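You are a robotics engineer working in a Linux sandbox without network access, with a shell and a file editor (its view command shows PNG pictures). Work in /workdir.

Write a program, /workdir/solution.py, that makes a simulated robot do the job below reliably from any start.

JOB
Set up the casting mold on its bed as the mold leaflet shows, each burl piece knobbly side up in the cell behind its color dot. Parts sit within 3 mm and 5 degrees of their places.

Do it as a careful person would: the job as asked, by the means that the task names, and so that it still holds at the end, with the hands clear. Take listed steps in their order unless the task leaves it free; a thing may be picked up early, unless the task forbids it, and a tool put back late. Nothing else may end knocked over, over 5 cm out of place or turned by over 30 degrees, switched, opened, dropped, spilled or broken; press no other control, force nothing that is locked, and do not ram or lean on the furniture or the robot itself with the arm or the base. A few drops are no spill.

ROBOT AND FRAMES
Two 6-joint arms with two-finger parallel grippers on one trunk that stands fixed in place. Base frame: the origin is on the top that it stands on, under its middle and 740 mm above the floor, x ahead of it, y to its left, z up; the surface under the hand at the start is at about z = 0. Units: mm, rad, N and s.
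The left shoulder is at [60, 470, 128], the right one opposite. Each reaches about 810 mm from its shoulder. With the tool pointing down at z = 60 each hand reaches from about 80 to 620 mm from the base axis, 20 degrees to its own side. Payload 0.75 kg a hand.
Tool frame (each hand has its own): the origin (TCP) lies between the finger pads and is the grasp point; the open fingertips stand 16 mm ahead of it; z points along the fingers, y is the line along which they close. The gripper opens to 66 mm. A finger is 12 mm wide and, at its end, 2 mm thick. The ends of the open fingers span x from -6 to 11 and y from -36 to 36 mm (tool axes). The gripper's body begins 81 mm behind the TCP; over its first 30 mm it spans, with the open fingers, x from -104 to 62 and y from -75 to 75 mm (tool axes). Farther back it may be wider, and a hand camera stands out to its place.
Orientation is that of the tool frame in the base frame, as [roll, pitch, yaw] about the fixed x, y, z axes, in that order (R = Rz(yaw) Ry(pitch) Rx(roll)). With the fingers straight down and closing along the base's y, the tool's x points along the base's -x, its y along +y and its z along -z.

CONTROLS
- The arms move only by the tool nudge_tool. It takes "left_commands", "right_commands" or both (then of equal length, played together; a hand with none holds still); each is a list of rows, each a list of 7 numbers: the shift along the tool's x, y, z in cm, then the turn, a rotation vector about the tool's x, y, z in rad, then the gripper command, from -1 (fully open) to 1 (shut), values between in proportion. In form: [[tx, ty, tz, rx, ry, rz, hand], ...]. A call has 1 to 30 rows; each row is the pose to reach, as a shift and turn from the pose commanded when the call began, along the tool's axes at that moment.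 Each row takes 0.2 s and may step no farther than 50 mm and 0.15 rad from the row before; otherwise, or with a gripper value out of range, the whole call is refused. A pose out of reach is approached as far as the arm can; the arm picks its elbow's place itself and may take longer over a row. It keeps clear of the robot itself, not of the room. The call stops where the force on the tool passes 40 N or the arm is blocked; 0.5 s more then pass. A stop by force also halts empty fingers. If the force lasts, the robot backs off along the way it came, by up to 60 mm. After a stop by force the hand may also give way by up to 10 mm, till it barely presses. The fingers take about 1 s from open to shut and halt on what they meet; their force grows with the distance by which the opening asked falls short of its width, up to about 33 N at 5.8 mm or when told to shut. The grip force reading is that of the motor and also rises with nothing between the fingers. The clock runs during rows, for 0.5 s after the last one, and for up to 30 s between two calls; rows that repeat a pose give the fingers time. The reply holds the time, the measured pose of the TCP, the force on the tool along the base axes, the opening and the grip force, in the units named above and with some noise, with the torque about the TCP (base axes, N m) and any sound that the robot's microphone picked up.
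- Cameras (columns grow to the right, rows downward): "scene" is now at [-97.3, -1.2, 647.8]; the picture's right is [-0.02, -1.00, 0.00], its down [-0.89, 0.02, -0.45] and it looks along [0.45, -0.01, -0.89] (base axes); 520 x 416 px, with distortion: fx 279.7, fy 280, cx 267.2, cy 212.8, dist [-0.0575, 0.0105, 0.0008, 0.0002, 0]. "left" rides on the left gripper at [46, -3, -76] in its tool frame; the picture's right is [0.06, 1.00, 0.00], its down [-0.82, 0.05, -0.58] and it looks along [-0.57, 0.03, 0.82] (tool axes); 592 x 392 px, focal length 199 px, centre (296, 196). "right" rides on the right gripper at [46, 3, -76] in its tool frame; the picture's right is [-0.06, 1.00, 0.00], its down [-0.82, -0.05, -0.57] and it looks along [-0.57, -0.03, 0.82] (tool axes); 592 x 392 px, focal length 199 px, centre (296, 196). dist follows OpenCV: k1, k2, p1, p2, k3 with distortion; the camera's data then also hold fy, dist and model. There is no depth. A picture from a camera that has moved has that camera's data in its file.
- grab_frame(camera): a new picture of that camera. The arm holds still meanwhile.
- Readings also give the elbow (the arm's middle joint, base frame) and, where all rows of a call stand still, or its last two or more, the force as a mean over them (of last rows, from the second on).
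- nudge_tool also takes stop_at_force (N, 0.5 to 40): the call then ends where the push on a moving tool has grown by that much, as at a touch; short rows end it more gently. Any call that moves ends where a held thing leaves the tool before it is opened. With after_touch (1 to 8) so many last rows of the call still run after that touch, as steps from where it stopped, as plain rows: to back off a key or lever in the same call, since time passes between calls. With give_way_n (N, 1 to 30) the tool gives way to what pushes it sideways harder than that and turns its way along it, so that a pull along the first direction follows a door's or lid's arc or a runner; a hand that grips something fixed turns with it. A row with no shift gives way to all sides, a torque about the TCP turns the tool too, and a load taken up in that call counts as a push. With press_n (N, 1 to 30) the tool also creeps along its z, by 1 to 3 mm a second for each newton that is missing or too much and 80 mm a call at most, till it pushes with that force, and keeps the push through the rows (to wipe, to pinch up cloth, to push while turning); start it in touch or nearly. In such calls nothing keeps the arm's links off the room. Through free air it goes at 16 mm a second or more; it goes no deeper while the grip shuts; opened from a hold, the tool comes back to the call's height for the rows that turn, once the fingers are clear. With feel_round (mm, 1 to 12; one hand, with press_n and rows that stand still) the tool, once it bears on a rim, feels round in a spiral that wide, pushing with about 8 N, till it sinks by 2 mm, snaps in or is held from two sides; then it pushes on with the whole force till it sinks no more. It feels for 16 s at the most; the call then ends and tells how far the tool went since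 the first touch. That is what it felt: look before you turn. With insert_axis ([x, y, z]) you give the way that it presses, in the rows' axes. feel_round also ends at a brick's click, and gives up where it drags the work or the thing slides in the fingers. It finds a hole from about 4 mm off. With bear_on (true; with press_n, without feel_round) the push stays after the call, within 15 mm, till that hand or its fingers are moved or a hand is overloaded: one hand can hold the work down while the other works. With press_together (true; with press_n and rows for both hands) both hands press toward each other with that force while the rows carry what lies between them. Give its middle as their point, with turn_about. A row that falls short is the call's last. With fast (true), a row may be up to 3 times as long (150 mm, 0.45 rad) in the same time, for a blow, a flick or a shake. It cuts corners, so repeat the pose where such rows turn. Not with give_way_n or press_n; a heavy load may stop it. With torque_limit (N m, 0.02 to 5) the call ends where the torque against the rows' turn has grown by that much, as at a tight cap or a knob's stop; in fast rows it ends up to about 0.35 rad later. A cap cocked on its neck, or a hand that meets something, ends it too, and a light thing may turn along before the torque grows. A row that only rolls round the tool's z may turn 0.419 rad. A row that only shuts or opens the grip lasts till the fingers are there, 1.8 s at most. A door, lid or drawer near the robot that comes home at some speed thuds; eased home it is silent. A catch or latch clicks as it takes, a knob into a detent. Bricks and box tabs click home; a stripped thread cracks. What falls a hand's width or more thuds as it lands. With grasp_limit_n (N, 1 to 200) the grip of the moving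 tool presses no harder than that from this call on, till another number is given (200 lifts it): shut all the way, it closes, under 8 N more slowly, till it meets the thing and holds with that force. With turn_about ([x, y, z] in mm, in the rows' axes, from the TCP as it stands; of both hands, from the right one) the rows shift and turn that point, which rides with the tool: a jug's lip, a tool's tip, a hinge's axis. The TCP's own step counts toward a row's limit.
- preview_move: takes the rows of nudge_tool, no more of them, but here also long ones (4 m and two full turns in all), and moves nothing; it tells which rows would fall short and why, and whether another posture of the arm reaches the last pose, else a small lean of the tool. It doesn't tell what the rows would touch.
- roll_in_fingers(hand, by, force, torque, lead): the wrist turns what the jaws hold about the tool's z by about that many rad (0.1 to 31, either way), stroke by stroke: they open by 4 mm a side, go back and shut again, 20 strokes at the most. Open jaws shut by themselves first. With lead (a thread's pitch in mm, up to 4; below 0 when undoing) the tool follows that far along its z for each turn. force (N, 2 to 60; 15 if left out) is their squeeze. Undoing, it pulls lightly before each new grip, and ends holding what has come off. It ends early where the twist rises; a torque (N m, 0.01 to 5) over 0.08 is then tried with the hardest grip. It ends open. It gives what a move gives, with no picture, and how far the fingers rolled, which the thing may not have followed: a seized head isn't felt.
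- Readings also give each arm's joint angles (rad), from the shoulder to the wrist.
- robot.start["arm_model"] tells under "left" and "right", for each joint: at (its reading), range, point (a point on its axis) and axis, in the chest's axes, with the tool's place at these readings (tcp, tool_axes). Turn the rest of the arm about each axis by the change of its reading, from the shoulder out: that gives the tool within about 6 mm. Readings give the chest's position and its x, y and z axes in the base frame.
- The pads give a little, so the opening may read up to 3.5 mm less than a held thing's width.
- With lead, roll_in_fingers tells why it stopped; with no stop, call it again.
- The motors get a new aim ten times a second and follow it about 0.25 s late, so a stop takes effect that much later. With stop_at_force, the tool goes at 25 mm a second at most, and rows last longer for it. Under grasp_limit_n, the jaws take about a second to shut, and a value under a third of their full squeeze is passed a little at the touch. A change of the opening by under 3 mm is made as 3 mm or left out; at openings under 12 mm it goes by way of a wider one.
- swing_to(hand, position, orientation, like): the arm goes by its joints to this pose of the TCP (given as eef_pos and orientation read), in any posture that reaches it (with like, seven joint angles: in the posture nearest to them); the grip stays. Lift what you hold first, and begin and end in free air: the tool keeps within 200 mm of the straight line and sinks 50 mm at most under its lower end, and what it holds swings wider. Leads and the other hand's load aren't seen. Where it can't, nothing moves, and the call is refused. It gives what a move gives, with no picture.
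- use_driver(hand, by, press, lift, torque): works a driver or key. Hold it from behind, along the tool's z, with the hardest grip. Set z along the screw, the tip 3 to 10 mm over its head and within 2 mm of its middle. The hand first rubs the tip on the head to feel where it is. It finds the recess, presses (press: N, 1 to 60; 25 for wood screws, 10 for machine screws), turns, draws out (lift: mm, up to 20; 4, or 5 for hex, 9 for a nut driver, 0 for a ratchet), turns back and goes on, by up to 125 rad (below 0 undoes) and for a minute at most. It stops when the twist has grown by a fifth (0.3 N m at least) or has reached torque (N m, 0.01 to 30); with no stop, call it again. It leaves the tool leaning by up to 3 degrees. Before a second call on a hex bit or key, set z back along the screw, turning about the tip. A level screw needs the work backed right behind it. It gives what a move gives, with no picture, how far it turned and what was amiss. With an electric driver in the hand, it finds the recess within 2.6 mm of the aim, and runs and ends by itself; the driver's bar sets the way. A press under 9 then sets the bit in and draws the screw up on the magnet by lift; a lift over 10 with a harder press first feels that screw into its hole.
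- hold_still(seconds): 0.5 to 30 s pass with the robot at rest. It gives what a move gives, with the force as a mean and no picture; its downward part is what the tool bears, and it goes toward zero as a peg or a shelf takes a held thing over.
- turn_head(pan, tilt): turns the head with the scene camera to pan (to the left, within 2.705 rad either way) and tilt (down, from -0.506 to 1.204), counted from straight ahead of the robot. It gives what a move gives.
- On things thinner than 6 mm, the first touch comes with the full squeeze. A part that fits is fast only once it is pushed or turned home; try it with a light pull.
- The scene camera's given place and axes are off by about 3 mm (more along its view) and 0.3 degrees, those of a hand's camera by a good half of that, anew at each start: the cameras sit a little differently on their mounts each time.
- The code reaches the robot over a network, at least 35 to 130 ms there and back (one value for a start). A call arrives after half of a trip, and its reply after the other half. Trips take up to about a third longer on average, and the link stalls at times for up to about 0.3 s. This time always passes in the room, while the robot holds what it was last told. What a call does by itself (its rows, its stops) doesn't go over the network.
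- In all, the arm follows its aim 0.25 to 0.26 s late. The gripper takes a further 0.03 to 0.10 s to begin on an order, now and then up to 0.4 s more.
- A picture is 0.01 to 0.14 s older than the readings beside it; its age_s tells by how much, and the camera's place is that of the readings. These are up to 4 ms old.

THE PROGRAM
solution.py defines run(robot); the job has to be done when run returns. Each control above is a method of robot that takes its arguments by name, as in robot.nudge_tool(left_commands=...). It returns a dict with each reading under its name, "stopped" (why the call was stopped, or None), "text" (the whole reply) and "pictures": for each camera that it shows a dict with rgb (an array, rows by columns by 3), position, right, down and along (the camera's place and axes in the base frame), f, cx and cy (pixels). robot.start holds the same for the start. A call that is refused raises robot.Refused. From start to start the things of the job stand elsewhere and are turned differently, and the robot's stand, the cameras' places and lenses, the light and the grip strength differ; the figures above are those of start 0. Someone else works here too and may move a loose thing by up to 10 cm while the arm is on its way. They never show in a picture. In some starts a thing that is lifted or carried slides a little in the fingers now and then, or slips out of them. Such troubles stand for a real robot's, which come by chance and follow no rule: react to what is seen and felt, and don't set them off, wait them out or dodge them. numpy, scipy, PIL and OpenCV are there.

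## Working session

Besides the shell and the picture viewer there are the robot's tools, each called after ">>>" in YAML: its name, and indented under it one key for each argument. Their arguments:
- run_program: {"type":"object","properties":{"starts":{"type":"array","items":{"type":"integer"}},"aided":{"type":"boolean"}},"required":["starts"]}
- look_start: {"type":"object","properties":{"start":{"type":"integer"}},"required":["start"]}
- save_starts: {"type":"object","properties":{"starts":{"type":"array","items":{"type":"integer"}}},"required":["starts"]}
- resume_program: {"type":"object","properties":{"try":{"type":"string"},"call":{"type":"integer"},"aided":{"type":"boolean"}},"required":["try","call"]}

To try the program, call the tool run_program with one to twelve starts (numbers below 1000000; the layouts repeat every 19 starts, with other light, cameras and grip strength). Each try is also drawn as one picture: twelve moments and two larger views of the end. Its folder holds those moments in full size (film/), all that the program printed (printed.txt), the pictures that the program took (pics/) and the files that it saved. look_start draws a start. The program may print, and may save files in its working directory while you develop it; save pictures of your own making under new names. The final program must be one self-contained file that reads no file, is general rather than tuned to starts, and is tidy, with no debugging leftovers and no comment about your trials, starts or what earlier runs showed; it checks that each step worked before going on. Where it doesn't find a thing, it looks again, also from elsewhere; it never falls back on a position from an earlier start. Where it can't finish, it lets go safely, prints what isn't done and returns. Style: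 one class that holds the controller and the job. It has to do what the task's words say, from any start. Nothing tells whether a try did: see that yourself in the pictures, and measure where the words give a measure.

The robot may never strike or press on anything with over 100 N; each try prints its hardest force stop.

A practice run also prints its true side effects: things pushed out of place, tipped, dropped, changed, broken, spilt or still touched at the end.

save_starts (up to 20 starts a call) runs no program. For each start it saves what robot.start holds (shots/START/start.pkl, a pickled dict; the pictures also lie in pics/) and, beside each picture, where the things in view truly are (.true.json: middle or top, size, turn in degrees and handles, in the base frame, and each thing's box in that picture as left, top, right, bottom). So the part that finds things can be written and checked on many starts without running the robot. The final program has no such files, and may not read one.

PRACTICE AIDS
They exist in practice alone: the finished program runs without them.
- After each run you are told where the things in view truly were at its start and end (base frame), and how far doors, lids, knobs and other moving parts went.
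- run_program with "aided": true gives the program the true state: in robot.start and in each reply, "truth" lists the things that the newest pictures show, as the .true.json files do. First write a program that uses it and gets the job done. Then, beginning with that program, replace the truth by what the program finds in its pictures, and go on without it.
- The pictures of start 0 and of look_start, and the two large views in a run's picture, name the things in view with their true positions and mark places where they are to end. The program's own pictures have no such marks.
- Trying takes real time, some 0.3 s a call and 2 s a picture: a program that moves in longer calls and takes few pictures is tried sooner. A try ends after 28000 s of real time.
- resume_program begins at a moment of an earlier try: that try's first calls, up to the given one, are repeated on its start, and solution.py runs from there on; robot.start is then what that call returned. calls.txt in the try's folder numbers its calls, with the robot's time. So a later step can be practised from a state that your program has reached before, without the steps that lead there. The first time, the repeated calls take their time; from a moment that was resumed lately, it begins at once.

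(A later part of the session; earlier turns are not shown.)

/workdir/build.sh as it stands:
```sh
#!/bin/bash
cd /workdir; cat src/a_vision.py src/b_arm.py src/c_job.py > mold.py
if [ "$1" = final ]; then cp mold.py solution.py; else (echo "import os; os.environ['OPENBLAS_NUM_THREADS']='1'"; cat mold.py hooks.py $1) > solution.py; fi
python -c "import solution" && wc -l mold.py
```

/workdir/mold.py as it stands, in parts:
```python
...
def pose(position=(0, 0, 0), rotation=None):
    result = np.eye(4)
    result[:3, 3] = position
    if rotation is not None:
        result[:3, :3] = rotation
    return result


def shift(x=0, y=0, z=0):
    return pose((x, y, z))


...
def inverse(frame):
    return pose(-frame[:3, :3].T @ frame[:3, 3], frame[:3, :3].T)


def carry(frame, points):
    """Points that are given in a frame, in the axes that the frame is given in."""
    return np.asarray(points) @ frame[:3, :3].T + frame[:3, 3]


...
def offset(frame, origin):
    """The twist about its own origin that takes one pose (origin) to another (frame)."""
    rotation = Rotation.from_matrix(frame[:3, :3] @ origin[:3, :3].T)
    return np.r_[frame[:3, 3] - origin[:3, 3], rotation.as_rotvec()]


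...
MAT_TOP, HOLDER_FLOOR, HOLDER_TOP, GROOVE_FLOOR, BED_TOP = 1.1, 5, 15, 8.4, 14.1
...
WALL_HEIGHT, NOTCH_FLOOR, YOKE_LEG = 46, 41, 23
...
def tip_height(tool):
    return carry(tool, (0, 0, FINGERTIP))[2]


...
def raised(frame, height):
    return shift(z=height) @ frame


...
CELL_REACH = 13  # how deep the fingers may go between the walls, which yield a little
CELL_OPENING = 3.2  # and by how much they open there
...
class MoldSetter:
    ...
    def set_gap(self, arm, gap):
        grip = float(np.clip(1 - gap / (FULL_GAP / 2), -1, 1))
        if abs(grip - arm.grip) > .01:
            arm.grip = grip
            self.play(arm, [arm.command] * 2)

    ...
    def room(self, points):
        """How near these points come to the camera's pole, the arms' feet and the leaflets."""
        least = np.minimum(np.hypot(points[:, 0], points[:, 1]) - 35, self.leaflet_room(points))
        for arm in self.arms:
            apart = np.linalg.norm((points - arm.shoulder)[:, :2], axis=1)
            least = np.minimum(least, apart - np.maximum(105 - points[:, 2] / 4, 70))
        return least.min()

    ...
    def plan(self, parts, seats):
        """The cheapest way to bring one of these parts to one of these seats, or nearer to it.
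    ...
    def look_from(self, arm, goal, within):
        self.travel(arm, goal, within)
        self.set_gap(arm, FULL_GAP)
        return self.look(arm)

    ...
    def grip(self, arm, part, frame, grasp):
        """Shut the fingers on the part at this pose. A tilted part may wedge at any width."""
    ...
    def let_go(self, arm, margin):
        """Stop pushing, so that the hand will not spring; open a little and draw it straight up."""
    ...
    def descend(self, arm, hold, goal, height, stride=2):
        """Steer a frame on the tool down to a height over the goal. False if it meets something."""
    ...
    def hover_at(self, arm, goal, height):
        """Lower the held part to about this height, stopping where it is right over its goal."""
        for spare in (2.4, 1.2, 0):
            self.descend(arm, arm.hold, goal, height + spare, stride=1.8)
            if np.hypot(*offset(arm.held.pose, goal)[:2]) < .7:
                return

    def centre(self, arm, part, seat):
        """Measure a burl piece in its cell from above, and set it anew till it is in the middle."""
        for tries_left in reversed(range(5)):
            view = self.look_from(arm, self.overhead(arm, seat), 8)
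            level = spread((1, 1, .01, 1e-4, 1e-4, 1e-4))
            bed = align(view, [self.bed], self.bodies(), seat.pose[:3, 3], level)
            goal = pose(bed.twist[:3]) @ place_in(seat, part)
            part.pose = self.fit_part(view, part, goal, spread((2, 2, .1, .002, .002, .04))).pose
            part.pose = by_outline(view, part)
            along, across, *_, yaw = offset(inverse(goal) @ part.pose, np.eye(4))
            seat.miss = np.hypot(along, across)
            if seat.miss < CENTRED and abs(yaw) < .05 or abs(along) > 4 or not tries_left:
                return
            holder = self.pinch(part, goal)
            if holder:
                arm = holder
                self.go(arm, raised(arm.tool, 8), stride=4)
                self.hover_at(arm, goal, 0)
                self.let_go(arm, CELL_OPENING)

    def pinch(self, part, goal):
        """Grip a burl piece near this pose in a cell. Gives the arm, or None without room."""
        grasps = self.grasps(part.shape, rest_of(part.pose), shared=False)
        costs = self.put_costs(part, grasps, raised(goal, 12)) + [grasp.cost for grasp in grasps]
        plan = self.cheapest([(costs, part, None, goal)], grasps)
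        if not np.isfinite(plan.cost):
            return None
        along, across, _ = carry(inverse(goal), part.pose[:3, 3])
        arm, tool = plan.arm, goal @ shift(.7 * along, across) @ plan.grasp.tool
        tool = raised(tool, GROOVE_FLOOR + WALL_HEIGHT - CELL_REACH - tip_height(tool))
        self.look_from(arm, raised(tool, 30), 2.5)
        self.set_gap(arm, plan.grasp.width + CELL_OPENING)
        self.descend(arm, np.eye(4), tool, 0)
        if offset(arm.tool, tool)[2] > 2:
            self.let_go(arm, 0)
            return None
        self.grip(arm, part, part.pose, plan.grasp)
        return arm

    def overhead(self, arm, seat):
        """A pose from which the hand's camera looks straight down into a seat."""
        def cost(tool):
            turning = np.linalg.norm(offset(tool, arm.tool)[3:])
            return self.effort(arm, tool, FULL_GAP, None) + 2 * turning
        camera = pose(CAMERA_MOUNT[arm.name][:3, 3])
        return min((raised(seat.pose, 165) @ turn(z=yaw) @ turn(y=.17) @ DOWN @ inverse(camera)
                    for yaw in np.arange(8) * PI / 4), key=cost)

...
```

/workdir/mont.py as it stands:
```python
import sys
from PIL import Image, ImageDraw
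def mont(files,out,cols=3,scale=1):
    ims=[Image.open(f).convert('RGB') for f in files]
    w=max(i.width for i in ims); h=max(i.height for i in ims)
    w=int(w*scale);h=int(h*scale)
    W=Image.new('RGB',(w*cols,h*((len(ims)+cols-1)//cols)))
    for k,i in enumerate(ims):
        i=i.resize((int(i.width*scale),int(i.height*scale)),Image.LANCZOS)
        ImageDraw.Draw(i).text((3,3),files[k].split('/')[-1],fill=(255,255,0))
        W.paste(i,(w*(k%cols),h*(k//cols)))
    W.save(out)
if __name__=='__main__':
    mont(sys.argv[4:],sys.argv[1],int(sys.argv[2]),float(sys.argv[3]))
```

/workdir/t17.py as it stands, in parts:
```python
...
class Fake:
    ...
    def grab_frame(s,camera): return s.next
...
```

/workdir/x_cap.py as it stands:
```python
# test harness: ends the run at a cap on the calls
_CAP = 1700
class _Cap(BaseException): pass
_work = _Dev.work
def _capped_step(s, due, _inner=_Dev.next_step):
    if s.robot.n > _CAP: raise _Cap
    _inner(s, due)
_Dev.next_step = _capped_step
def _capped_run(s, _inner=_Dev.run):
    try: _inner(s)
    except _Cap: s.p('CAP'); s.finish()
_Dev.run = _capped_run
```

```bash
cd /workdir && n=$(grep -n "RESET" runs/053_start131/dbg.txt | head -1 | cut -d: -f1); sed -n "$n,+52p" runs/053_start131/dbg.txt | cut -c1-120; echo; awk '$1>=769 && $1<=793 {printf "%s:%.1f ", $1, $2-p} {p=$2}' runs/074_start163/calls.txt; echo; awk '$1>=679 && $1<=711 {printf "%s:%.1f ", $1, $2-p} {p=$2}' runs/074_start163/calls.txt
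```

```text
[684 1072s] RESET ora 2.6 [-2.3  1.3 -0. ] 
[688 1076s]   cal right True 676/781 [ 0.14  0.29  0.04 -0.1   0.08  0.  ]
[689 1077s]    descend (0,) {}
[690 1079s]     creep -1.0 0.3 -2.0 0.0 0.0 0.0 -> 0.8 -1.3 26.6 0.0 -0.0 0.0 load -0.6
[691 1080s]     creep -0.6 0.9 -2.0 0.0 0.0 0.0 -> 1.3 -0.7 26.1 0.3 -0.1 0.0 load 1.3
[692 1082s]     creep -0.9 0.5 -2.0 0.0 0.0 0.0 -> 1.1 -0.8 24.1 0.2 -0.1 -0.1 load 1.0
[693 1083s]     creep -0.8 0.6 -2.0 0.0 0.0 0.0 -> 0.5 -0.2 21.3 0.2 -0.1 -0.1 load -0.4
[694 1085s]     creep -0.4 0.0 -2.0 0.0 0.0 0.0 -> 0.5 -0.0 20.4 0.2 -0.1 -0.1 load 1.5
[695 1087s]     creep -0.4 0.0 -2.0 0.0 0.0 0.0 -> -0.4 0.2 17.9 0.2 -0.1 -0.1 load 1.4
[696 1088s]     creep 0.2 0.0 -2.0 0.0 0.0 0.0 -> -0.5 0.0 16.2 0.2 -0.1 -0.1 load 1.0
[697 1090s]     creep 0.4 0.0 -2.0 0.0 0.0 0.0 -> -0.3 0.2 14.2 0.4 -0.2 -0.0 load 0.4
[698 1091s]     creep 0.2 0.0 -2.0 0.0 0.0 0.0 -> -0.4 0.1 11.7 0.2 -0.1 -0.0 load -0.7
[699 1093s]     creep 0.3 0.0 -2.0 0.0 0.0 0.0 -> -0.2 0.3 9.1 0.1 -0.1 -0.0 load -1.2
[700 1095s]     creep 0.0 0.0 -2.0 0.0 0.0 0.0 -> 0.2 0.3 8.0 0.2 -0.2 -0.0 load 0.1
[701 1096s]     creep 0.0 0.0 -2.0 0.0 0.0 0.0 -> 0.9 0.6 6.9 0.2 -0.3 -0.0 load 0.8
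[702 1098s]     creep -0.6 -0.4 -2.0 0.0 0.0 0.0 -> 0.5 -0.2 4.2 0.2 -0.3 -0.1 load -0.6
[703 1099s]     creep -0.4 0.0 -2.0 0.0 0.0 0.0 -> 0.8 0.3 2.8 0.3 -0.4 -0.1 load -1.0
[704 1101s]     creep -0.6 0.0 -2.0 0.0 0.0 0.0 -> -0.3 -0.0 0.5 0.2 -0.3 -0.1 load 0.3
[705 1103s]   grip right 57.0 of 58.0 [ 0.3 -0.2  7.4  0.2 -0.3 -0.1]
[706 1104s]    descend (2.4,) {'stride': 1.8}
[707 1105s]     creep 0.9 0.3 -1.5 0.0 0.0 0.0 -> 1.0 0.3 4.4 0.4 0.4 0.1 load -6.5
[708 1107s]     creep 0.7 0.2 -1.8 0.0 0.0 0.0 -> 0.4 -0.4 4.7 0.2 0.5 0.1 load -4.3
[709 1108s]     creep 0.3 -0.3 -1.8 0.0 0.4 0.0 -> -0.5 -1.0 5.3 -0.1 0.4 0.2 load -5.1
[710 1110s]     creep -0.4 -0.7 -1.8 0.0 0.0 -0.1 -> -2.7 -1.4 5.8 -0.4 0.6 -0.1 load -2.5
[711 1112s]     creep -1.9 -1.0 -1.8 0.0 0.4 0.0 -> -1.3 -2.1 5.5 -0.6 0.2 -0.1 load -3.2
[712 1113s]     creep -0.9 -1.4 -1.8 -0.4 0.0 0.0 -> -1.1 -0.3 4.6 -0.4 0.1 -0.4 load -1.5
[713 1115s]     creep -0.8 -0.2 -1.8 0.0 0.0 0.2 -> -0.5 1.9 2.4 0.1 0.3 -0.2 load -2.4
[713 1115s]    descend (1.2,) {'stride': 1.8}
[714 1116s]     creep -0.4 1.3 -1.2 0.0 0.0 0.1 -> -0.5 1.9 2.3 0.1 0.3 -0.2 load -1.4
[715 1118s]     creep -0.4 1.3 -1.1 0.0 0.0 0.1 -> 0.1 0.8 2.2 -0.0 0.3 0.0 load -1.2
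[716 1120s]     creep 0.0 0.6 -1.0 0.0 0.0 0.0 -> -0.1 -0.9 1.6 -0.3 0.5 0.1 load -0.6
[716 1120s]    descend (0,) {'stride': 1.8}
[717 1121s]     creep 0.0 -0.6 -1.6 0.0 0.3 0.0 -> -0.1 -1.3 0.9 -0.3 0.5 0.1 load -0.2
[718 1123s]     creep 0.0 -0.9 -0.9 0.0 0.3 0.0 -> 1.1 -1.8 0.5 -0.5 0.1 0.3 load 0.8
[725 1130s]   cal right True 561/691 [ 0.13 -0.22 -0.54  0.    0.08  0.02]
[725 1130s] RESET ora 2.8 [-2.3  1.6 -0.1] 
[728 1132s]   cal right True 653/787 [ 0.34  0.57 -0.09 -0.13  0.01 -0.  ]
[729 1134s]    descend (0,) {}
[730 1135s]     creep -1.4 0.0 -2.0 0.0 0.0 0.0 -> 0.2 0.2 26.3 -0.4 -0.1 -0.1 load 0.2
[731 1137s]     creep 0.0 0.0 -2.0 0.0 0.0 0.0 -> 0.2 0.2 25.3 -0.3 -0.2 -0.1 load 0.7
[732 1138s]     creep 0.0 0.0 -2.0 0.0 0.0 0.0 -> -0.1 -0.4 23.5 -0.2 -0.2 -0.1 load -0.3
[733 1140s]     creep 0.0 0.3 -2.0 0.0 0.0 0.0 -> -0.2 -0.4 22.2 -0.2 -0.2 -0.1 load 0.6
[734 1142s]     creep 0.0 0.3 -2.0 0.0 0.0 0.0 -> -0.2 -0.4 20.9 -0.2 -0.2 -0.1 load -0.5
[735 1143s]     creep 0.0 0.3 -2.0 0.0 0.0 0.0 -> -0.1 0.3 19.1 -0.1 -0.3 -0.1 load 1.0
[736 1145s]     creep 0.0 0.0 -2.0 0.0 0.0 0.0 -> -0.7 -0.6 16.9 -0.3 -0.2 -0.1 load 0.3
[737 1146s]     creep 0.5 0.4 -2.0 0.0 0.0 0.0 -> -0.1 -0.2 13.3 -0.3 -0.2 -0.1 load -0.7
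[738 1148s]     creep 0.0 0.0 -2.0 0.0 0.0 0.0 -> 0.2 0.8 12.1 -0.2 -0.3 -0.1 load 0.2
[739 1149s]     creep 0.0 -0.5 -2.0 0.0 0.0 0.0 -> -0.2 0.1 9.4 -0.2 -0.2 -0.1 load 0.4
[740 1151s]     creep 0.0 0.0 -2.0 0.0 0.0 0.0 -> -0.2 -0.2 8.6 -0.2 -0.3 -0.2 load -1.0
[741 1153s]     creep 0.0 0.0 -2.0 0.0 0.0 0.0 -> 0.5 -0.5 6.6 -0.2 -0.4 -0.2 load 3.5
[742 1154s]     creep -0.3 0.3 -2.0 0.0 0.0 0.0 -> 1.0 -0.1 5.0 -0.2 -0.4 -0.2 load -0.1
[743 1156s]     creep -0.7 0.0 -2.0 0.0 0.0 0.0 -> -0.3 0.3 3.4 -0.1 -0.4 -0.1 load 0.0
[744 1157s]     creep 0.0 0.0 -2.0 0.0 0.0 0.0 -> -0.3 0.7 0.5 -0.1 -0.4 -0.1 load 0.5

769:0.1 770:1.1 771:1.6 772:1.5 773:1.6 774:1.6 775:1.6 776:1.5 777:1.6 778:1.6 779:1.5 780:1.6 781:1.6 782:1.6 783:1.5 784:1.6 785:1.6 786:0.7 787:1.6 788:1.4 789:2.0 790:0.7 791:1.0 792:0.1 793:2.0 
679:0.0 680:1.3 681:1.6 682:1.6 683:1.5 684:1.6 685:1.6 686:1.6 687:1.5 688:1.6 689:1.6 690:1.5 691:1.6 692:1.6 693:1.6 694:1.5 695:1.6 696:1.6 697:1.1 698:1.0 699:1.6 700:1.6 701:1.5 702:1.6 703:1.6 704:0.9 705:1.6 706:1.4 707:3.0 708:0.9 709:1.0 710:0.0 711:6.9 
```

```bash
cd /workdir && cat > solution.py <<'EOF'
import numpy as np
def run(robot):
    print(robot.start['right_eef_pos'], robot.start['right_orientation'], robot.start['right_wrist_force'], robot.start['right_finger_gap'])
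    r = robot.grab_frame(camera='right')
    print([(t['name'][:9], t.get('centre'), t.get('yaw'), t.get('tilt')) for t in r.get('truth', []) if any(k in t['name'] for k in ('wall', 'orange'))])
EOF
```

```text
(no output)
```

>>> resume_program:
  try: "074_start163"
  call: 785
  aided: true

```text
start 163: the program ran to its end; ended at 1225 s after 1 calls; force stops 0; side effects: cm orange is still touched; picture: runs/075_start163/film.png
truly, at the start (base frame, mm): slotted side wall middle [401.0, 259.0, 23.0], turned 36.0 degrees; red clamp yoke middle [376.0, -17.0, 20.0], turned 168.0 degrees; slotted side wall middle [153.0, 67.0, 23.0], turned -158.0 degrees; red clamp yoke middle [247.0, 175.0, 20.0], turned 92.0 degrees; white mold divider middle [132.0, -213.0, 25.0], turned -79.0 degrees; white mold divider middle [140.0, -256.0, 25.0], turned -79.0 degrees; white mold divider middle [148.0, -299.0, 25.0], turned -79.0 degrees; white mold divider middle [157.0, -342.0, 25.0], turned -79.0 degrees; blue burl piece middle [240.0, -321.0, 17.0], turned -92.0 degrees; orange burl piece middle [261.0, -418.0, 17.0], turned 143.0 degrees; purple burl piece middle [326.0, -249.0, 17.0], turned -77.0 degrees; mold leaflet middle [532.0, -130.0, 133.0], turned -85.0 degrees; divider holder middle [144.0, -278.0, 8.0], turned -79.0 degrees; white oil strainer middle [253.0, 390.0, 21.0], turned -90.0 degrees
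truly, at the end (base frame, mm): slotted side wall middle [219.0, -99.0, 31.0], turned -90.0 degrees; red clamp yoke middle [376.0, -17.0, 20.0], turned 168.0 degrees; slotted side wall middle [301.0, -100.0, 31.0], turned 90.0 degrees; red clamp yoke middle [247.0, 175.0, 20.0], turned 92.0 degrees; white mold divider middle [260.0, -81.0, 34.0], turned -90.0 degrees; white mold divider middle [260.0, -157.0, 34.0], turned -90.0 degrees; white mold divider middle [260.0, -42.0, 34.0], turned 90.0 degrees; white mold divider middle [260.0, -119.0, 34.0], turned -90.0 degrees; blue burl piece middle [260.0, -61.0, 31.0], turned -92.0 degrees; orange burl piece middle [258.0, -98.0, 31.0], turned 90.0 degrees; purple burl piece middle [328.0, -248.0, 17.0], turned -80.0 degrees; short green vane middle [253.0, 520.0, 20.0], turned 0.0 degrees; short green vane middle [253.0, 480.0, 20.0], turned 0.0 degrees; tall brown vane middle [253.0, 560.0, 25.0], turned 0.0 degrees; small steel washer middle [195.0, 515.0, 21.0], turned -90.0 degrees; small steel washer middle [195.0, 455.0, 21.0], turned -90.0 degrees
[259.5, -100.8, 62.7] [3.11, 0.018, -1.653] [3.6, 3.4, 14.5] 60.9
[('slotted s', [219.0, -99.0, 31.0], -90.0, 0), ('slotted s', [301.0, -100.0, 31.0], 90.0, 1), ('orange bu', [258.0, -98.0, 31.0], 90.0, 0)]
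```

```bash
cd /workdir && python - <<'EOF'
p='src/c_job.py'; s=open(p).read()
old=s[s.index("        along, across, _ = carry(inverse(goal), part.pose[:3, 3])\n        arm, tool = plan.arm"):s.index("    def overhead(self, arm, seat):")]
new='''        along, across, _ = carry(inverse(goal), part.pose[:3, 3])
        arm = plan.arm
        for further in np.copysign(1.2, along) * np.array([0, 1, -1]):
            tool = goal @ shift(.7 * along + further, across) @ plan.grasp.tool
            tool = raised(tool, GROOVE_FLOOR + WALL_HEIGHT - CELL_REACH - tip_height(tool))
            self.look_from(arm, raised(tool, 30), 2.5)
            self.set_gap(arm, plan.grasp.width + CELL_OPENING)
            self.descend(arm, np.eye(4), tool, 0)
            if offset(arm.tool, tool)[2] < 2:
                self.grip(arm, part, part.pose, plan.grasp)
                return arm
            self.let_go(arm, 0)
        return None

'''
s=s.replace(old,new)
old='''        """Grip a burl piece near this pose in a cell. Gives the arm, or None without room."""
'''
new='''        """Grip a burl piece near this pose in a cell. Gives the arm, or None without room.

        A finger may land on the piece's end or on a wall; then the aim is shifted along the piece.
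        """
'''
assert old in s; s=s.replace(old,new)
old="                self.hover_at(arm, goal, 0)\n"
new="                self.hover_at(arm, goal @ shift(-.3 * along, -.3 * across), 0)\n"
assert old in s; s=s.replace(old,new)
old='''        """Measure a burl piece in its cell from above, and set it anew till it is in the middle."""
'''
new='''        """Measure a burl piece in its cell from above, and set it anew till it is in the middle.

        Some of its miss comes from the arm and would recur, so the new aim lies a little beyond.
        """
'''
assert old in s; s=s.replace(old,new)
open(p,'w').write(s)
EOF
./build.sh x_cap.py; awk 'length>100' mold.py
grep -n "grab" runs/074_start165/calls.txt | awk '{print $1,$2}' | sed 's/^[0-9]*://' | tail -62 | tr '\n' ';'; echo; ls runs/074_start165/pics | grep png | sort -n | tail -62 | tr '\n' ' '
```

```text
1990 mold.py
780 1232.5;786 1239.7;814 1280.1;817 1285.7;823 1301.4;865 1365.5;868 1373.4;870 1375.1;885 1398.0;892 1406.8;939 1481.1;943 1486.0;945 1488.0;962 1517.8;974 1534.3;1021 1610.0;1024 1616.5;1028 1625.5;1032 1634.3;1036 1643.4;1040 1651.5;1043 1656.6;1047 1665.4;1051 1673.6;1055 1683.3;1089 1733.8;1104 1755.6;1107 1761.8;1110 1767.7;1138 1811.3;1185 1885.2;1200 1904.9;1203 1907.4;1206 1909.8;1234 1954.0;1251 1980.5;1256 1994.6;1258 1996.2;1274 2026.0;1278 2034.5;1281 2037.6;1285 2043.6;1303 2068.7;1306 2070.5;1318 2091.2;1336 2119.3;1338 2120.7;1358 2149.8;1363 2155.5;1390 2194.8;1393 2199.2;1397 2208.3;1399 2210.7;1414 2231.6;1420 2238.9;1468 2316.9;1473 2326.7;1475 2328.2;1491 2350.3;1499 2360.7;1546 2437.0;1550 2445.0;
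840_right.png 846_right.png 874_right.png 877_right.png 884_left.png 927_left.png 930_left.png 932_left.png 947_left.png 954_left.png 1002_left.png 1006_left.png 1008_left.png 1026_left.png 1038_left.png 1086_left.png 1089_left.png 1093_right.png 1097_left.png 1101_right.png 1105_scene.png 1108_left.png 1112_right.png 1116_left.png 1120_right.png 1154_right.png 1170_scene.png 1173_left.png 1176_left.png 1204_left.png 1252_left.png 1267_left.png 1270_left.png 1273_left.png 1302_left.png 1319_scene.png 1324_left.png 1326_left.png 1342_scene.png 1346_left.png 1349_left.png 1353_left.png 1371_right.png 1374_right.png 1386_right.png 1404_left.png 1406_left.png 1427_left.png 1432_left.png 1459_left.png 1462_left.png 1466_left.png 1468_left.png 1483_left.png 1489_left.png 1538_left.png 1543_right.png 1545_right.png 1561_right.png 1569_right.png 1617_right.png 1621_left.png 
```

View /workdir/runs/074_start165/film.png

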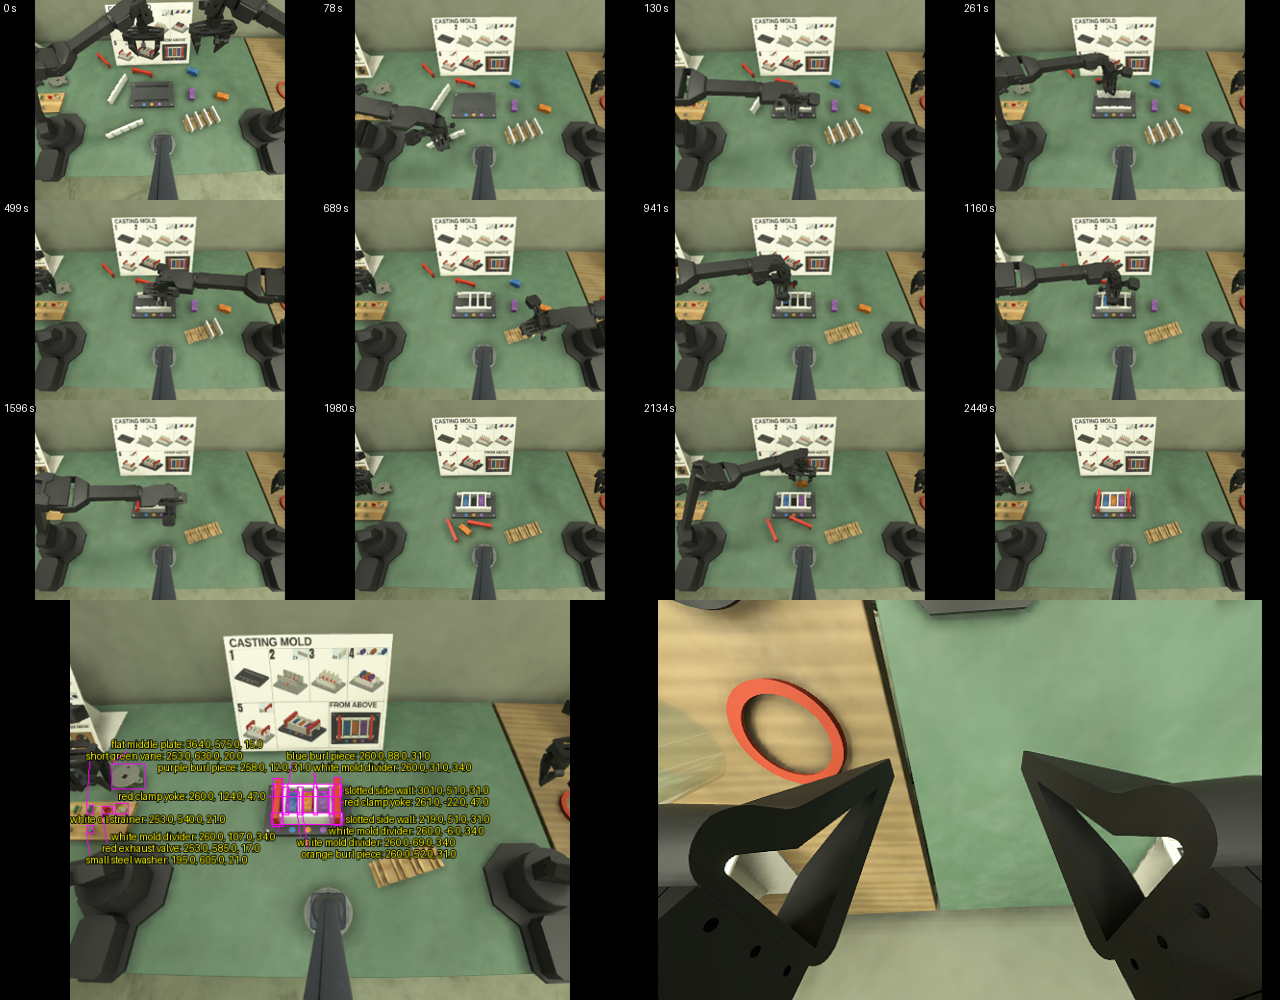

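```bash
cd /workdir/runs/074_start165/pics && python /workdir/mont.py /workdir/tmp/m165.png 3 0.85 1086_left.png 1089_left.png 1093_right.png 1097_left.png 1101_right.png 1105_scene.png 1108_left.png 1112_right.png 1120_right.png 1154_right.png 1170_scene.png 1176_left.png
```

```text
(no output)
```

View /workdir/tmp/m165.png

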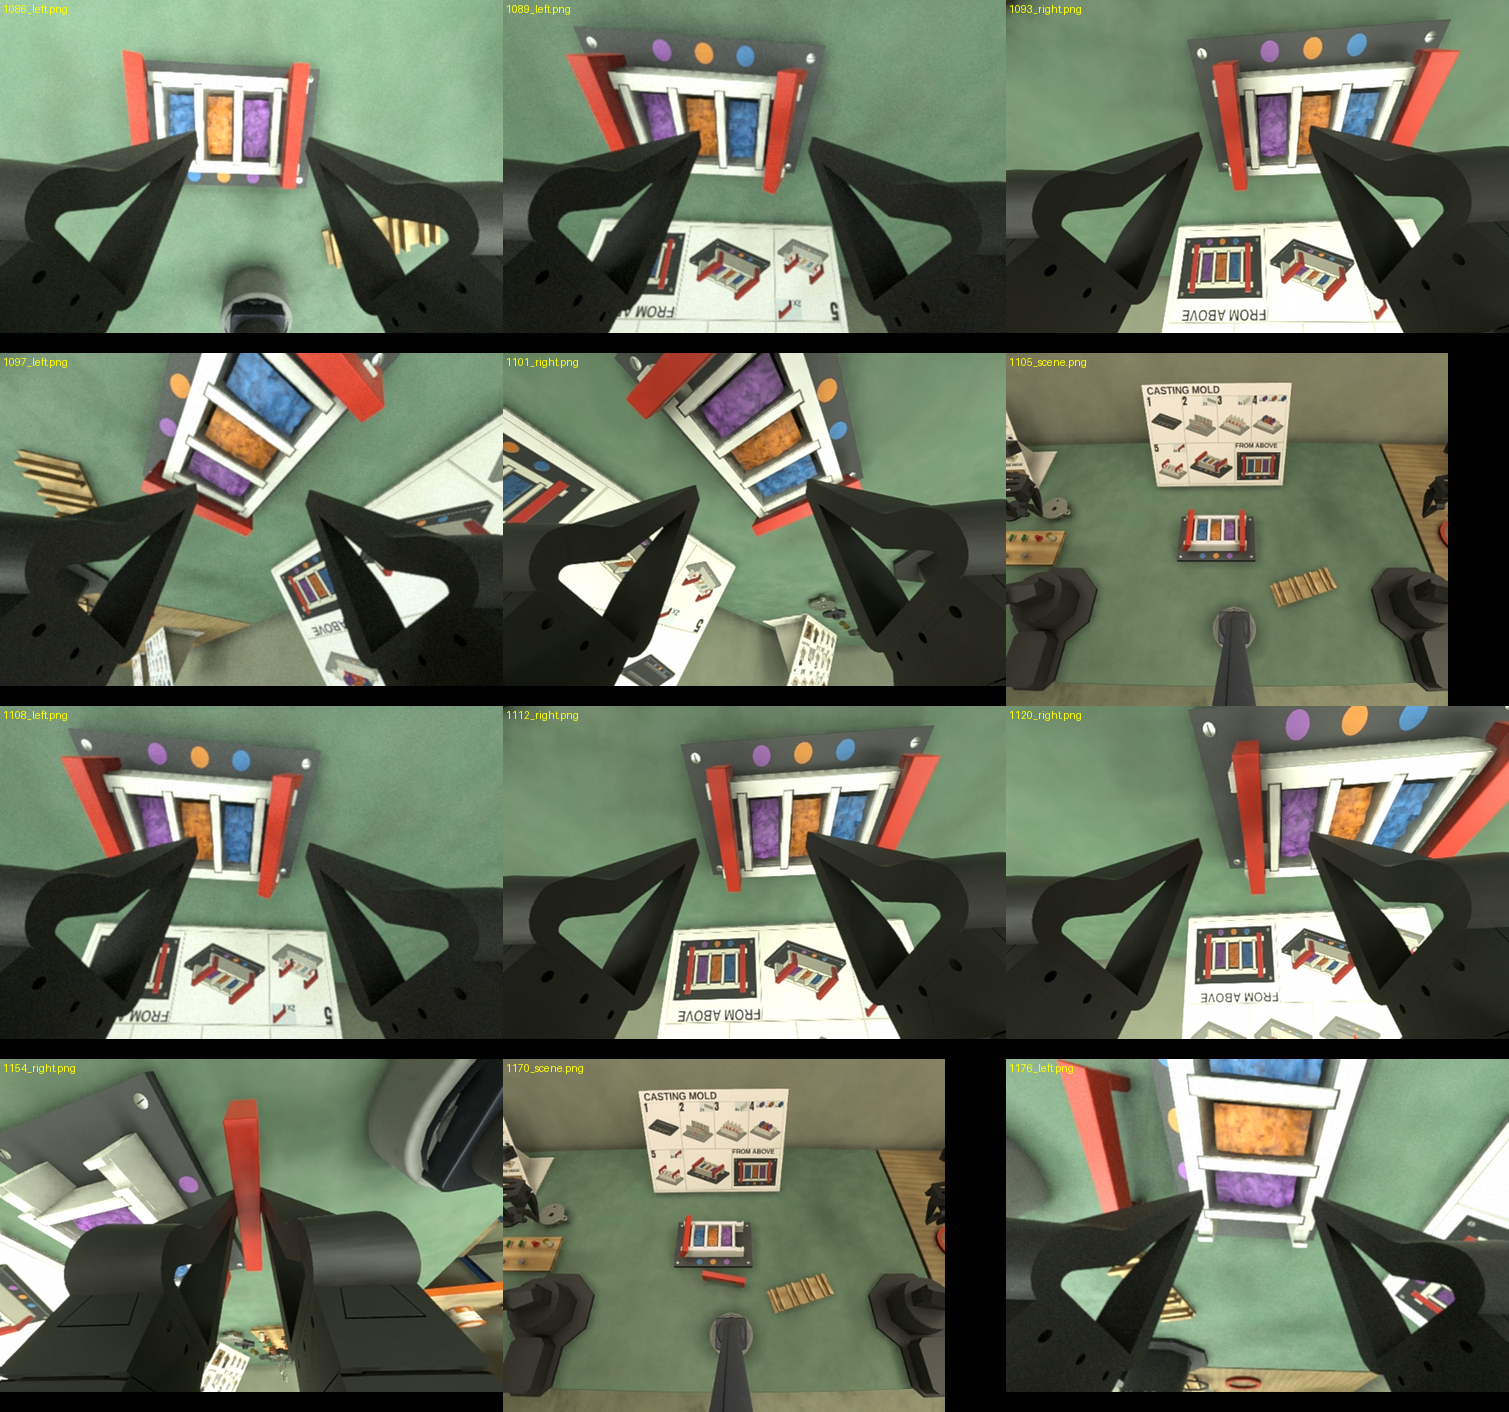

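```bash
cd /workdir; sed -n '178,345p' src/a_vision.py; grep -n "def hue_share" -A12 src/a_vision.py; cat runs/074_start165/pics/1089_left.json | head -c 700; grep -n "def mask_fingers" -A22 src/*.py | cut -d- -f3- | cut -c1-110
```

```text
def extent(shape, rest):
    """The length, width and height of a shape that is turned from upright by one of the RESTS."""
    return np.abs(rest[:3, :3]) @ shape.size


def resting(shape, rest):
    """The pose of the shape that rests like this on the plane z = 0."""
    return shift(z=extent(shape, rest)[2] / 2) @ rest @ pose(-shape.middle)


def rest_of(frame):
    """Which of the RESTS a pose is nearest to."""
    return max(RESTS, key=lambda rest: rest[2, :3] @ frame[2, :3])


def tilt_of(frame):
    return np.arccos(min(rest_of(frame)[2, :3] @ frame[2, :3], 1))


def stands(frame):
    return rest_of(frame) is UPRIGHT and tilt_of(frame) < .12


# ------------------------------------------------------------------ pictures

def hue(rgb):
    light = np.log(np.maximum(rgb, 8))
    return light[..., ::2] - light[..., 1:2]


def mat_colour(image):
    """How the mat looks in a picture. Whatever the cast, it is the least red of the greens."""
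    colours = cv2.resize(image, None, fx=1 / 8, fy=1 / 8, interpolation=cv2.INTER_AREA)
    greens = colours[colours[..., 1] > np.maximum(1.05 * colours[..., 2], 45)]
    redness = hue(greens)[:, 0]
    if np.sum(redness < -.05) < 25:
        return MAT
    least = np.percentile(redness[redness < -.05], 10)
    return np.median(greens[redness < least + .1], axis=0)


def make_view(picture):
    """A picture without distortion and colour cast, with its camera's pose as it is read."""
    lens = np.array([[picture['f'], 0, picture['cx']],
                     [0, picture.get('fy', picture['f']), picture['cy']], [0, 0, 1]], float)
    rgb = picture['rgb']
    if 'dist' in picture:
        rgb = cv2.undistort(rgb, lens, np.array(picture['dist'], float))
    else:
        lens[:2, 2] -= .5
    image = rgb.astype(np.float32)
    image *= np.divide(MAT, mat_colour(image), dtype=np.float32)
    axes = np.array([picture['right'], picture['down'], picture['along']]).T
    return Record(image=image, focal=np.diag(lens)[:2], centre=lens[:2, 2],
                  camera=pose(picture['position'], Rotation.from_matrix(axes).as_matrix()),
                  clear=np.ones(image.shape[:2], np.float32), only=None)


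def mask_fingers(view, gap):
    """Mark the part of a hand camera's picture that the fingers cover."""
    shut = np.array([(0, 152), (-85, 189), (-132, 184), (-180, 215), (-195, 310), (-330, 395),
                     (-42, 395), (-31, 370), (-2, 190)])
    wide = np.array([(-69, 148), (-235, 184), (-297, 177), (-380, 200), (-400, 310), (-500, 395),
                     (-183, 395), (-135, 340), (-67, 170)])
    outline = shut + (wide - shut) * gap / 66
    cover = np.zeros(view.clear.shape, np.uint8)
    for side in (1, -1):
        cv2.fillPoly(cover, [np.int32(outline * (side, 1) + (view.centre[0], 0))], 1)
    dark = cv2.GaussianBlur(view.image.max(2), (0, 0), 1) < 80
    cover = cv2.erode(cover, np.ones((17, 17))) | (cv2.dilate(cover, np.ones((27, 27))) & dark)
    view.clear = 1 - cv2.dilate(cover, np.ones((3, 3))).astype(np.float32)


def project(view, points):
    """Pixels and depths of points."""
    local = carry(inverse(view.camera), points)
    depth = np.maximum(local[..., 2:], 1e-3)
    return local[..., :2] / depth * view.focal + view.centre, depth[..., 0]


def rays(view, pixels):
    local = np.c_[(pixels - view.centre) / view.focal, np.ones(len(pixels))]
    return local @ view.camera[:3, :3].T


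def at_height(view, pixels, height):
    """The points at a height that these pixels look at."""
    ray, eye = rays(view, pixels), view.camera[:3, 3]
    return eye + ray * ((height - eye[2]) / np.minimum(ray[:, 2], -1e-3))[:, None]


def sample(image, pixels, how=cv2.INTER_LINEAR):
    """The image's values at a 2D array of pixels; zero outside of it."""
    return cv2.remap(image, pixels.astype(np.float32), None, how)


def trace(view, pixels, bodies):
    """Depth and expected colour at these pixels."""
    ray = rays(view, pixels)
    depth, colour = np.full(len(ray), 1e6), np.tile(np.array(MAT, float), (len(ray), 1))
    for body in bodies:
        outline, ahead = project(view, carry(body.pose, body.shape.corners))
        near = np.arange(len(ray))
        if ahead.min() > 1:
            near = near[((pixels >= outline.min(0)) & (pixels <= outline.max(0))).all(1)]
        eye = carry(inverse(body.pose), view.camera[:3, 3])
        local = ray[near] @ body.pose[:3, :3] + 1e-9
        low, high = ((body.shape.boxes[..., k] - eye).T[:, :, None] / local.T[:, None]
                     for k in (0, 1))
        entry = np.minimum(low, high)
        inside = entry.max(0)
        inside[(inside > np.maximum(low, high).min(0)) | (inside < 0)] = 2e6
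        hit = np.flatnonzero(inside.min(0) < depth[near])
        box = inside[:, hit].argmin(0)
        depth[near[hit]] = inside[box, hit]
        upward = np.abs(body.pose[2, entry[:, box, hit].argmax(0)])
        colour[near[hit]] = body.shape.colour * (.55 + .45 * upward[:, None])
        spot = eye + local[hit] * inside[box, hit, None]
        for x, y, radius, dye in body.shape.dots:
            colour[near[hit[np.hypot(spot[:, 0] - x, spot[:, 1] - y) < radius]]] = DYES[dye]
        if view.only:
            colour[near[hit]] = body.shape.colour if body.shape is view.only else MAT
    return depth, colour


def visible_edges(view, targets, bodies, blind=False):
    """The targets' crease points that should show as a clean step of colour.

    Blind, all points in sight are given, and no step is foretold for them.
    """
    points = np.vstack([carry(t.pose, t.shape.points) for t in targets])
    points[:, 2] = np.maximum(points[:, 2], MAT_TOP)
    along = np.vstack([t.shape.directions @ t.pose[:3, :3].T for t in targets])
    pixels, depth = project(view, points)
    blur = np.hypot(1, np.hstack([t.shape.slack for t in targets]) * view.focal[0] / depth)
    tangent = project(view, points + .1 * along)[0] - pixels
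    length = np.linalg.norm(tangent, axis=1)
    inside = (pixels > 3).all(1) & (pixels < np.array(view.clear.shape[::-1]) - 4).all(1)
    keep = np.flatnonzero(inside & (depth > 15) & (length * depth > .02 * view.focal[0]))
    keep = keep[trace(view, pixels[keep], bodies)[0] > depth[keep] - 1.5]
    normals = tangent[keep, ::-1] * (1, -1) / length[keep, None]
    if blind:
        return Record(points=points[keep], pixels=pixels[keep], normals=normals, blur=blur[keep],
                      contrast=None)
    across = pixels[keep] + np.array([-2.2, -.3, .3, 2.2])[:, None, None] * normals
    colours = trace(view, across.reshape(-1, 2), bodies)[1].reshape(4, -1, 3)
    steps = np.diff(colours, axis=0)
    size = np.linalg.norm(steps, axis=2)
    column, row = across.round().astype(int).transpose(2, 0, 1)
    good = (size[1] > 20) & (size[0] < 10) & (size[2] < 10) & view.clear[row, column].all(0)
    keep = keep[good]
    return Record(points=points[keep], pixels=pixels[keep], normals=normals[good], blur=blur[keep],
                  contrast=steps[1, good],
                  tint=np.linalg.norm(hue(colours[2, good]) - hue(colours[1, good]), axis=1))


def edge_finder(view, edges, reach):
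    """A function from shifts along the edges' normals to the way left to the nearest real edge.

    Both are counted in units of the edges' blur.
    """
    ticks = np.arange(-2 * reach - 3, 2 * reach + 4) / 2
    line = edges.pixels[:, None] + ticks[:, None] * edges.normals[:, None]
    side = edges.normals[:, None, ::-1] * (1, -1)
    profile = sum(sample(view.image, line + k * side, cv2.INTER_CUBIC) for k in (-1, 0, 1)) / 3
    if edges.contrast is None:
        step = np.linalg.norm(profile[:, 3:-1] - profile[:, 1:-3], axis=2)
442:def hue_share(view, body, bodies):
443-    """How much of what should be seen of a body has the body's hue."""
444-    pixels = np.argwhere(silhouette(view, body) * view.clear > .5)[::5, ::-1]
445-    others = [other for other in bodies if other is not body]
446-    column, row = pixels[trace(view, pixels, [body])[0] < trace(view, pixels, others)[0]].T
447-    return hue_map(view, body.shape.colour)[row, column].sum() / (len(row) + 5)
448-
449-
450-def is_reversed(view, burl, bodies):
451-    """Whether a burl piece's outline is wavy at what is taken for its foot, and not at its top."""
452-    def bend(values):
453-        return np.abs(values[:-4] - 2 * values[2:-2] + values[4:])
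454-    view = stencil(view, burl.shape)
{"position": [196.7, 96.5, 202.0], "right": [-0.0889, 0.996, 0.0094], "down": [0.8207, 0.068, 0.5673], "along": [0.5644, 0.058, -0.8235], "f": 198.7, "cx": 296.0, "cy": 196.0, "age_s": 0.032}src/a_vision.py:237:def mask_fingers(view, gap):
    """Mark the part of a hand camera's picture that the fingers cover."""
    shut = np.array([(0, 152), (-85, 189), (-132, 184), (-180, 215), (-195, 310), (-330, 395),
                     (-42, 395), (-31, 370), (-2, 190)])
    wide = np.array([(-69, 148), (-235, 184), (-297, 177), (-380, 200), (-400, 310), (-500, 395),
                     (-183, 395), (-135, 340), (-67, 170)])
    outline = shut + (wide - shut) * gap / 66
    cover = np.zeros(view.clear.shape, np.uint8)
    for side in (1, -1):
        cv2.fillPoly(cover, [np.int32(outline * (side, 1) + (view.centre[0], 0))], 1)
    dark = cv2.GaussianBlur(view.image.max(2), (0, 0), 1) < 80
    cover = cv2.erode(cover, np.ones((17, 17))) | (cv2.dilate(cover, np.ones((27, 27))) & dark)
    view.clear = 1 - cv2.dilate(cover, np.ones((3, 3))).astype(np.float32)


def project(view, points):
    """Pixels and depths of points."""
    local = carry(inverse(view.camera), points)
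    depth = np.maximum(local[..., 2:], 1e-3)
    return local[..., :2] / depth * view.focal + view.centre, depth[..., 0]


def rays(view, pixels):
```

```bash
cd /workdir && sed -n '345,442p' src/a_vision.py; sed -n '1,66p' src/b_arm.py
```

```text
        step = np.linalg.norm(profile[:, 3:-1] - profile[:, 1:-3], axis=2)
        real = step[:, 1:-1] > 12
    else:
        change = profile[:, 4:] - profile[:, :-4]
        expected = np.linalg.norm(edges.contrast, axis=1)[:, None]
        step = np.einsum('nsc,nc->ns', change, edges.contrast / expected)
        clear, hues = sample(view.clear, line) > .5, hue(profile)
        tint = np.linalg.norm(hues[:, 6:] - hues[:, :-6], axis=2)
        real = ((step > np.maximum(.2 * expected, .6 * np.linalg.norm(change, axis=2)))[:, 1:-1]
                & (tint >= .22 * edges.tint[:, None]) & clear[:, 5:-1] & clear[:, 1:-5])
    before, here, after = step[:, :-2], step[:, 1:-1], step[:, 2:]
    peak = real & (here >= before) & (here > after)
    ticks = ticks[3:-3]
    place = ticks + .25 * (before - after) / np.minimum(before - 2 * here + after, -1e-6)
    left = np.maximum.accumulate(np.where(peak, place, -1e3), axis=1)
    right = np.minimum.accumulate(np.where(peak, place, 1e3)[:, ::-1], axis=1)[:, ::-1]
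    nearest = np.where(ticks - left < right - ticks, left, right)
    rows = np.arange(len(nearest))

    def way_left(shifts):
        columns = np.clip(2 * (shifts * edges.blur + reach) + .5, 0, 4 * reach).astype(int)
        return nearest[rows, columns] / edges.blur - shifts
    return way_left


def align(view, targets, bodies, pivot, prior, noise=.7, blind=False):
    """The twist about the pivot that lays the targets' edges on those of the picture.

    prior is the covariance of that twist. The result holds the twist, its covariance, how many
    edge points were expected and matched, and the same for the patches of the picture that they
    lie in (extent and cover).
    """
    stiffness = np.linalg.inv(prior)
    twist, moved = np.zeros(6), Record(**vars(view))
    for limit in (45, 6, 3):
        moved.camera = inverse(motion(twist, pivot)) @ view.camera
        edges = visible_edges(moved, targets, bodies, blind)
        if len(edges.pixels) < 10:
            return Record(twist=np.zeros(6), spread=prior, matched=0, expected=0, share=0,
                          cover=0, extent=0)
        local = carry(inverse(moved.camera), edges.points)
        pull = edges.normals * view.focal / local[:, 2:]
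        pull = np.c_[pull, -(pull * local[:, :2]).sum(1) / local[:, 2]] @ moved.camera[:3, :3].T
        jacobian = np.c_[pull, np.cross(edges.points - pivot, pull)]
        sigma = np.sqrt(np.einsum('ni,ij,nj->n', jacobian, prior, jacobian))
        reach = int(np.clip(3.5 * np.percentile(sigma, 80) + 2, 3, limit))
        way_left = edge_finder(moved, edges, reach + int(2 * edges.blur.max() - 2))
        jacobian /= edges.blur[:, None]
        steps = np.zeros((1, 6))
        if reach > 6:
            draws = np.random.default_rng(0).multivariate_normal(twist, 2 * prior, 60 * reach)
            votes = np.exp(-np.square(way_left(draws @ jacobian.T) / (1 + reach / 8))).sum(1)
            steps = np.vstack([steps, draws[np.argsort(-votes)[:12]]])
        for width in np.geomspace(1 + reach / 5, .8, 7):
            miss = way_left(steps @ jacobian.T)
            weighted = jacobian.T / (noise * (1 + np.square(miss / width)))[:, None] ** 2
            hessian = weighted @ jacobian + stiffness
            force = weighted @ miss[..., None] - stiffness @ (twist + steps)[..., None]
            steps = steps + np.linalg.solve(hessian, force)[..., 0]
        hits = np.exp(-np.square(way_left(steps @ jacobian.T) / 1.2))
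        total = twist + steps
        best = np.argmax(hits.sum(1) - .5 * np.einsum('ni,ij,nj->n', total, stiffness, total))
        twist, hits = total[best], hits[best]
    patches = edges.pixels // 4 @ (1, 1000)
    _, patch, crowd = np.unique(patches, return_inverse=True, return_counts=True)
    return Record(twist=twist, spread=np.linalg.inv(hessian[best]), matched=hits.sum(),
                  expected=len(hits), share=hits.mean(), cover=hits @ (1 / crowd[patch]),
                  extent=len(crowd))


def hue_map(view, colour):
    """For each pixel, how much it has this colour's hue."""
    stray = np.linalg.norm(hue(view.image) - hue(colour), axis=2)
    return np.float32(np.exp(-(stray / (.55 * np.linalg.norm(hue(MAT) - hue(colour)))) ** 4))


def paint_map(view, colour):
    """For each pixel, how much it looks like a lit top face of this colour on the mat."""
    axis = np.subtract(colour, MAT)
    share = (view.image - np.float32(MAT)) @ axis / (axis @ axis)
    return np.float32(np.clip(np.minimum(share, 2.4 - share), 0, 1) * hue_map(view, colour))


def stencil(view, shape):
    """The view with this shape's hue painted flat, and all else as bare mat."""
    cover = cv2.GaussianBlur(cv2.medianBlur(hue_map(view, shape.colour), 3), (0, 0), .6)
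    image = np.float32(MAT + cover[..., None] * (shape.colour - MAT))
    return Record(**{**vars(view), 'image': image, 'only': shape})


def silhouette(view, body):
    """A mask of the body's bounding box in the picture."""
    mask = np.zeros(view.clear.shape, np.uint8)
    pixels = project(view, carry(body.pose, body.shape.corners))[0].clip(-5e3, 5e3)
    return cv2.fillConvexPoly(mask, cv2.convexHull(np.int32(pixels.round())), 1)


def hue_share(view, body, bodies):


# ------------------------------------------------------------------ arms

UPPER_ARM, ELBOW_OFFSET, FOREARM, HAND_LENGTH = 300, 59.5, 300, 199.8
JOINT_LOW, JOINT_HIGH = (-3, -1.75, .1, -2.2, .3, -2.95), (3, 1.17, 2.9, 2.2, 2.15, 2.95)
FRICTION_LAG = np.array([1.8, 10, 5.5, 2, 2, 2]) * 1e-3
DOWN = turn(y=PI)
FINGERTIP, FULL_GAP, TRAVEL_HEIGHT = 16, 66, 92
CAMERA_MOUNT = {'left': shift(46.4, -2.8, -76) @ turn(-.4901, -.4618, 1.4598),
                'right': shift(46.4, 2.8, -76) @ turn(-.4691, -.4980, 1.5744)}

# Errors of an arm: joint offsets, two sags, its base, its camera's mount, and a local remainder.
ARM_SIGMAS = np.r_[[.03] * 6, [.008] * 2, [3] * 3, [.003] * 3, [.5] * 3, [.002] * 3,
                   [.5] * 3, [.002] * 3]
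LOCAL = slice(20, 26)


def tool_pose(shoulder, angles):
    waist, lift, elbow, roll, bend, spin = angles
    return (pose(shoulder) @ turn(z=waist) @ turn(y=lift) @ shift(ELBOW_OFFSET, 0, UPPER_ARM)
            @ turn(y=elbow) @ shift(z=FOREARM) @ turn(z=roll) @ turn(y=bend) @ turn(z=spin)
            @ shift(z=HAND_LENGTH))


def wrist_of(shoulder, tool):
    return tool[:3, 3] - HAND_LENGTH * tool[:3, 2] - shoulder


def joint_angles(shoulder, tool):
    wrist = wrist_of(shoulder, tool)
    upper, skew = np.hypot(UPPER_ARM, ELBOW_OFFSET), np.arctan2(ELBOW_OFFSET, UPPER_ARM)
    cosine = (wrist @ wrist - upper ** 2 - FOREARM ** 2) / (2 * upper * FOREARM)
    fold = np.arccos(np.clip(cosine, -1, .97))  # an elbow that gets straight may flip over
    waist = np.arctan2(wrist[1], wrist[0])
    lift = (np.arctan2(np.hypot(*wrist[:2]), wrist[2]) - skew
            - np.arctan2(FOREARM * np.sin(fold), upper + FOREARM * np.cos(fold)))
    rest = (turn(z=waist) @ turn(y=lift + fold + skew))[:3, :3].T @ tool[:3, :3]
    return np.array([waist, lift, fold + skew, np.arctan2(rest[1, 2], rest[0, 2]),
                     np.arccos(np.clip(rest[2, 2], -1, 1)), np.arctan2(rest[2, 1], -rest[2, 0])])


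def true_tool(arm, reading, errors=None):
    """Where the tool is when it reads like this."""
    errors = arm.errors if errors is None else errors
    angles = joint_angles(arm.shoulder, reading)
    plain = tool_pose(arm.shoulder, angles)
    sag = np.hypot(*wrist_of(arm.shoulder, reading)[:2]) / 500, np.sin(angles[1] + angles[2])
    angles += errors[:6]
    angles[1:3] += errors[6:8] * sag
    return (motion(errors[8:14], (300, 0, 0)) @ tool_pose(arm.shoulder, angles)
            @ inverse(plain) @ reading @ motion(errors[LOCAL]))


def true_camera(arm, reading, errors=None):
    errors = arm.errors if errors is None else errors
    return true_tool(arm, reading, errors) @ CAMERA_MOUNT[arm.name] @ motion(errors[14:20])


def reading_for(arm, tool):
    """What the arm has to read for its tool to be at this pose."""
    reading = tool
    for _ in range(4):
        reading = reading @ inverse(true_tool(arm, reading)) @ tool
    return reading
```

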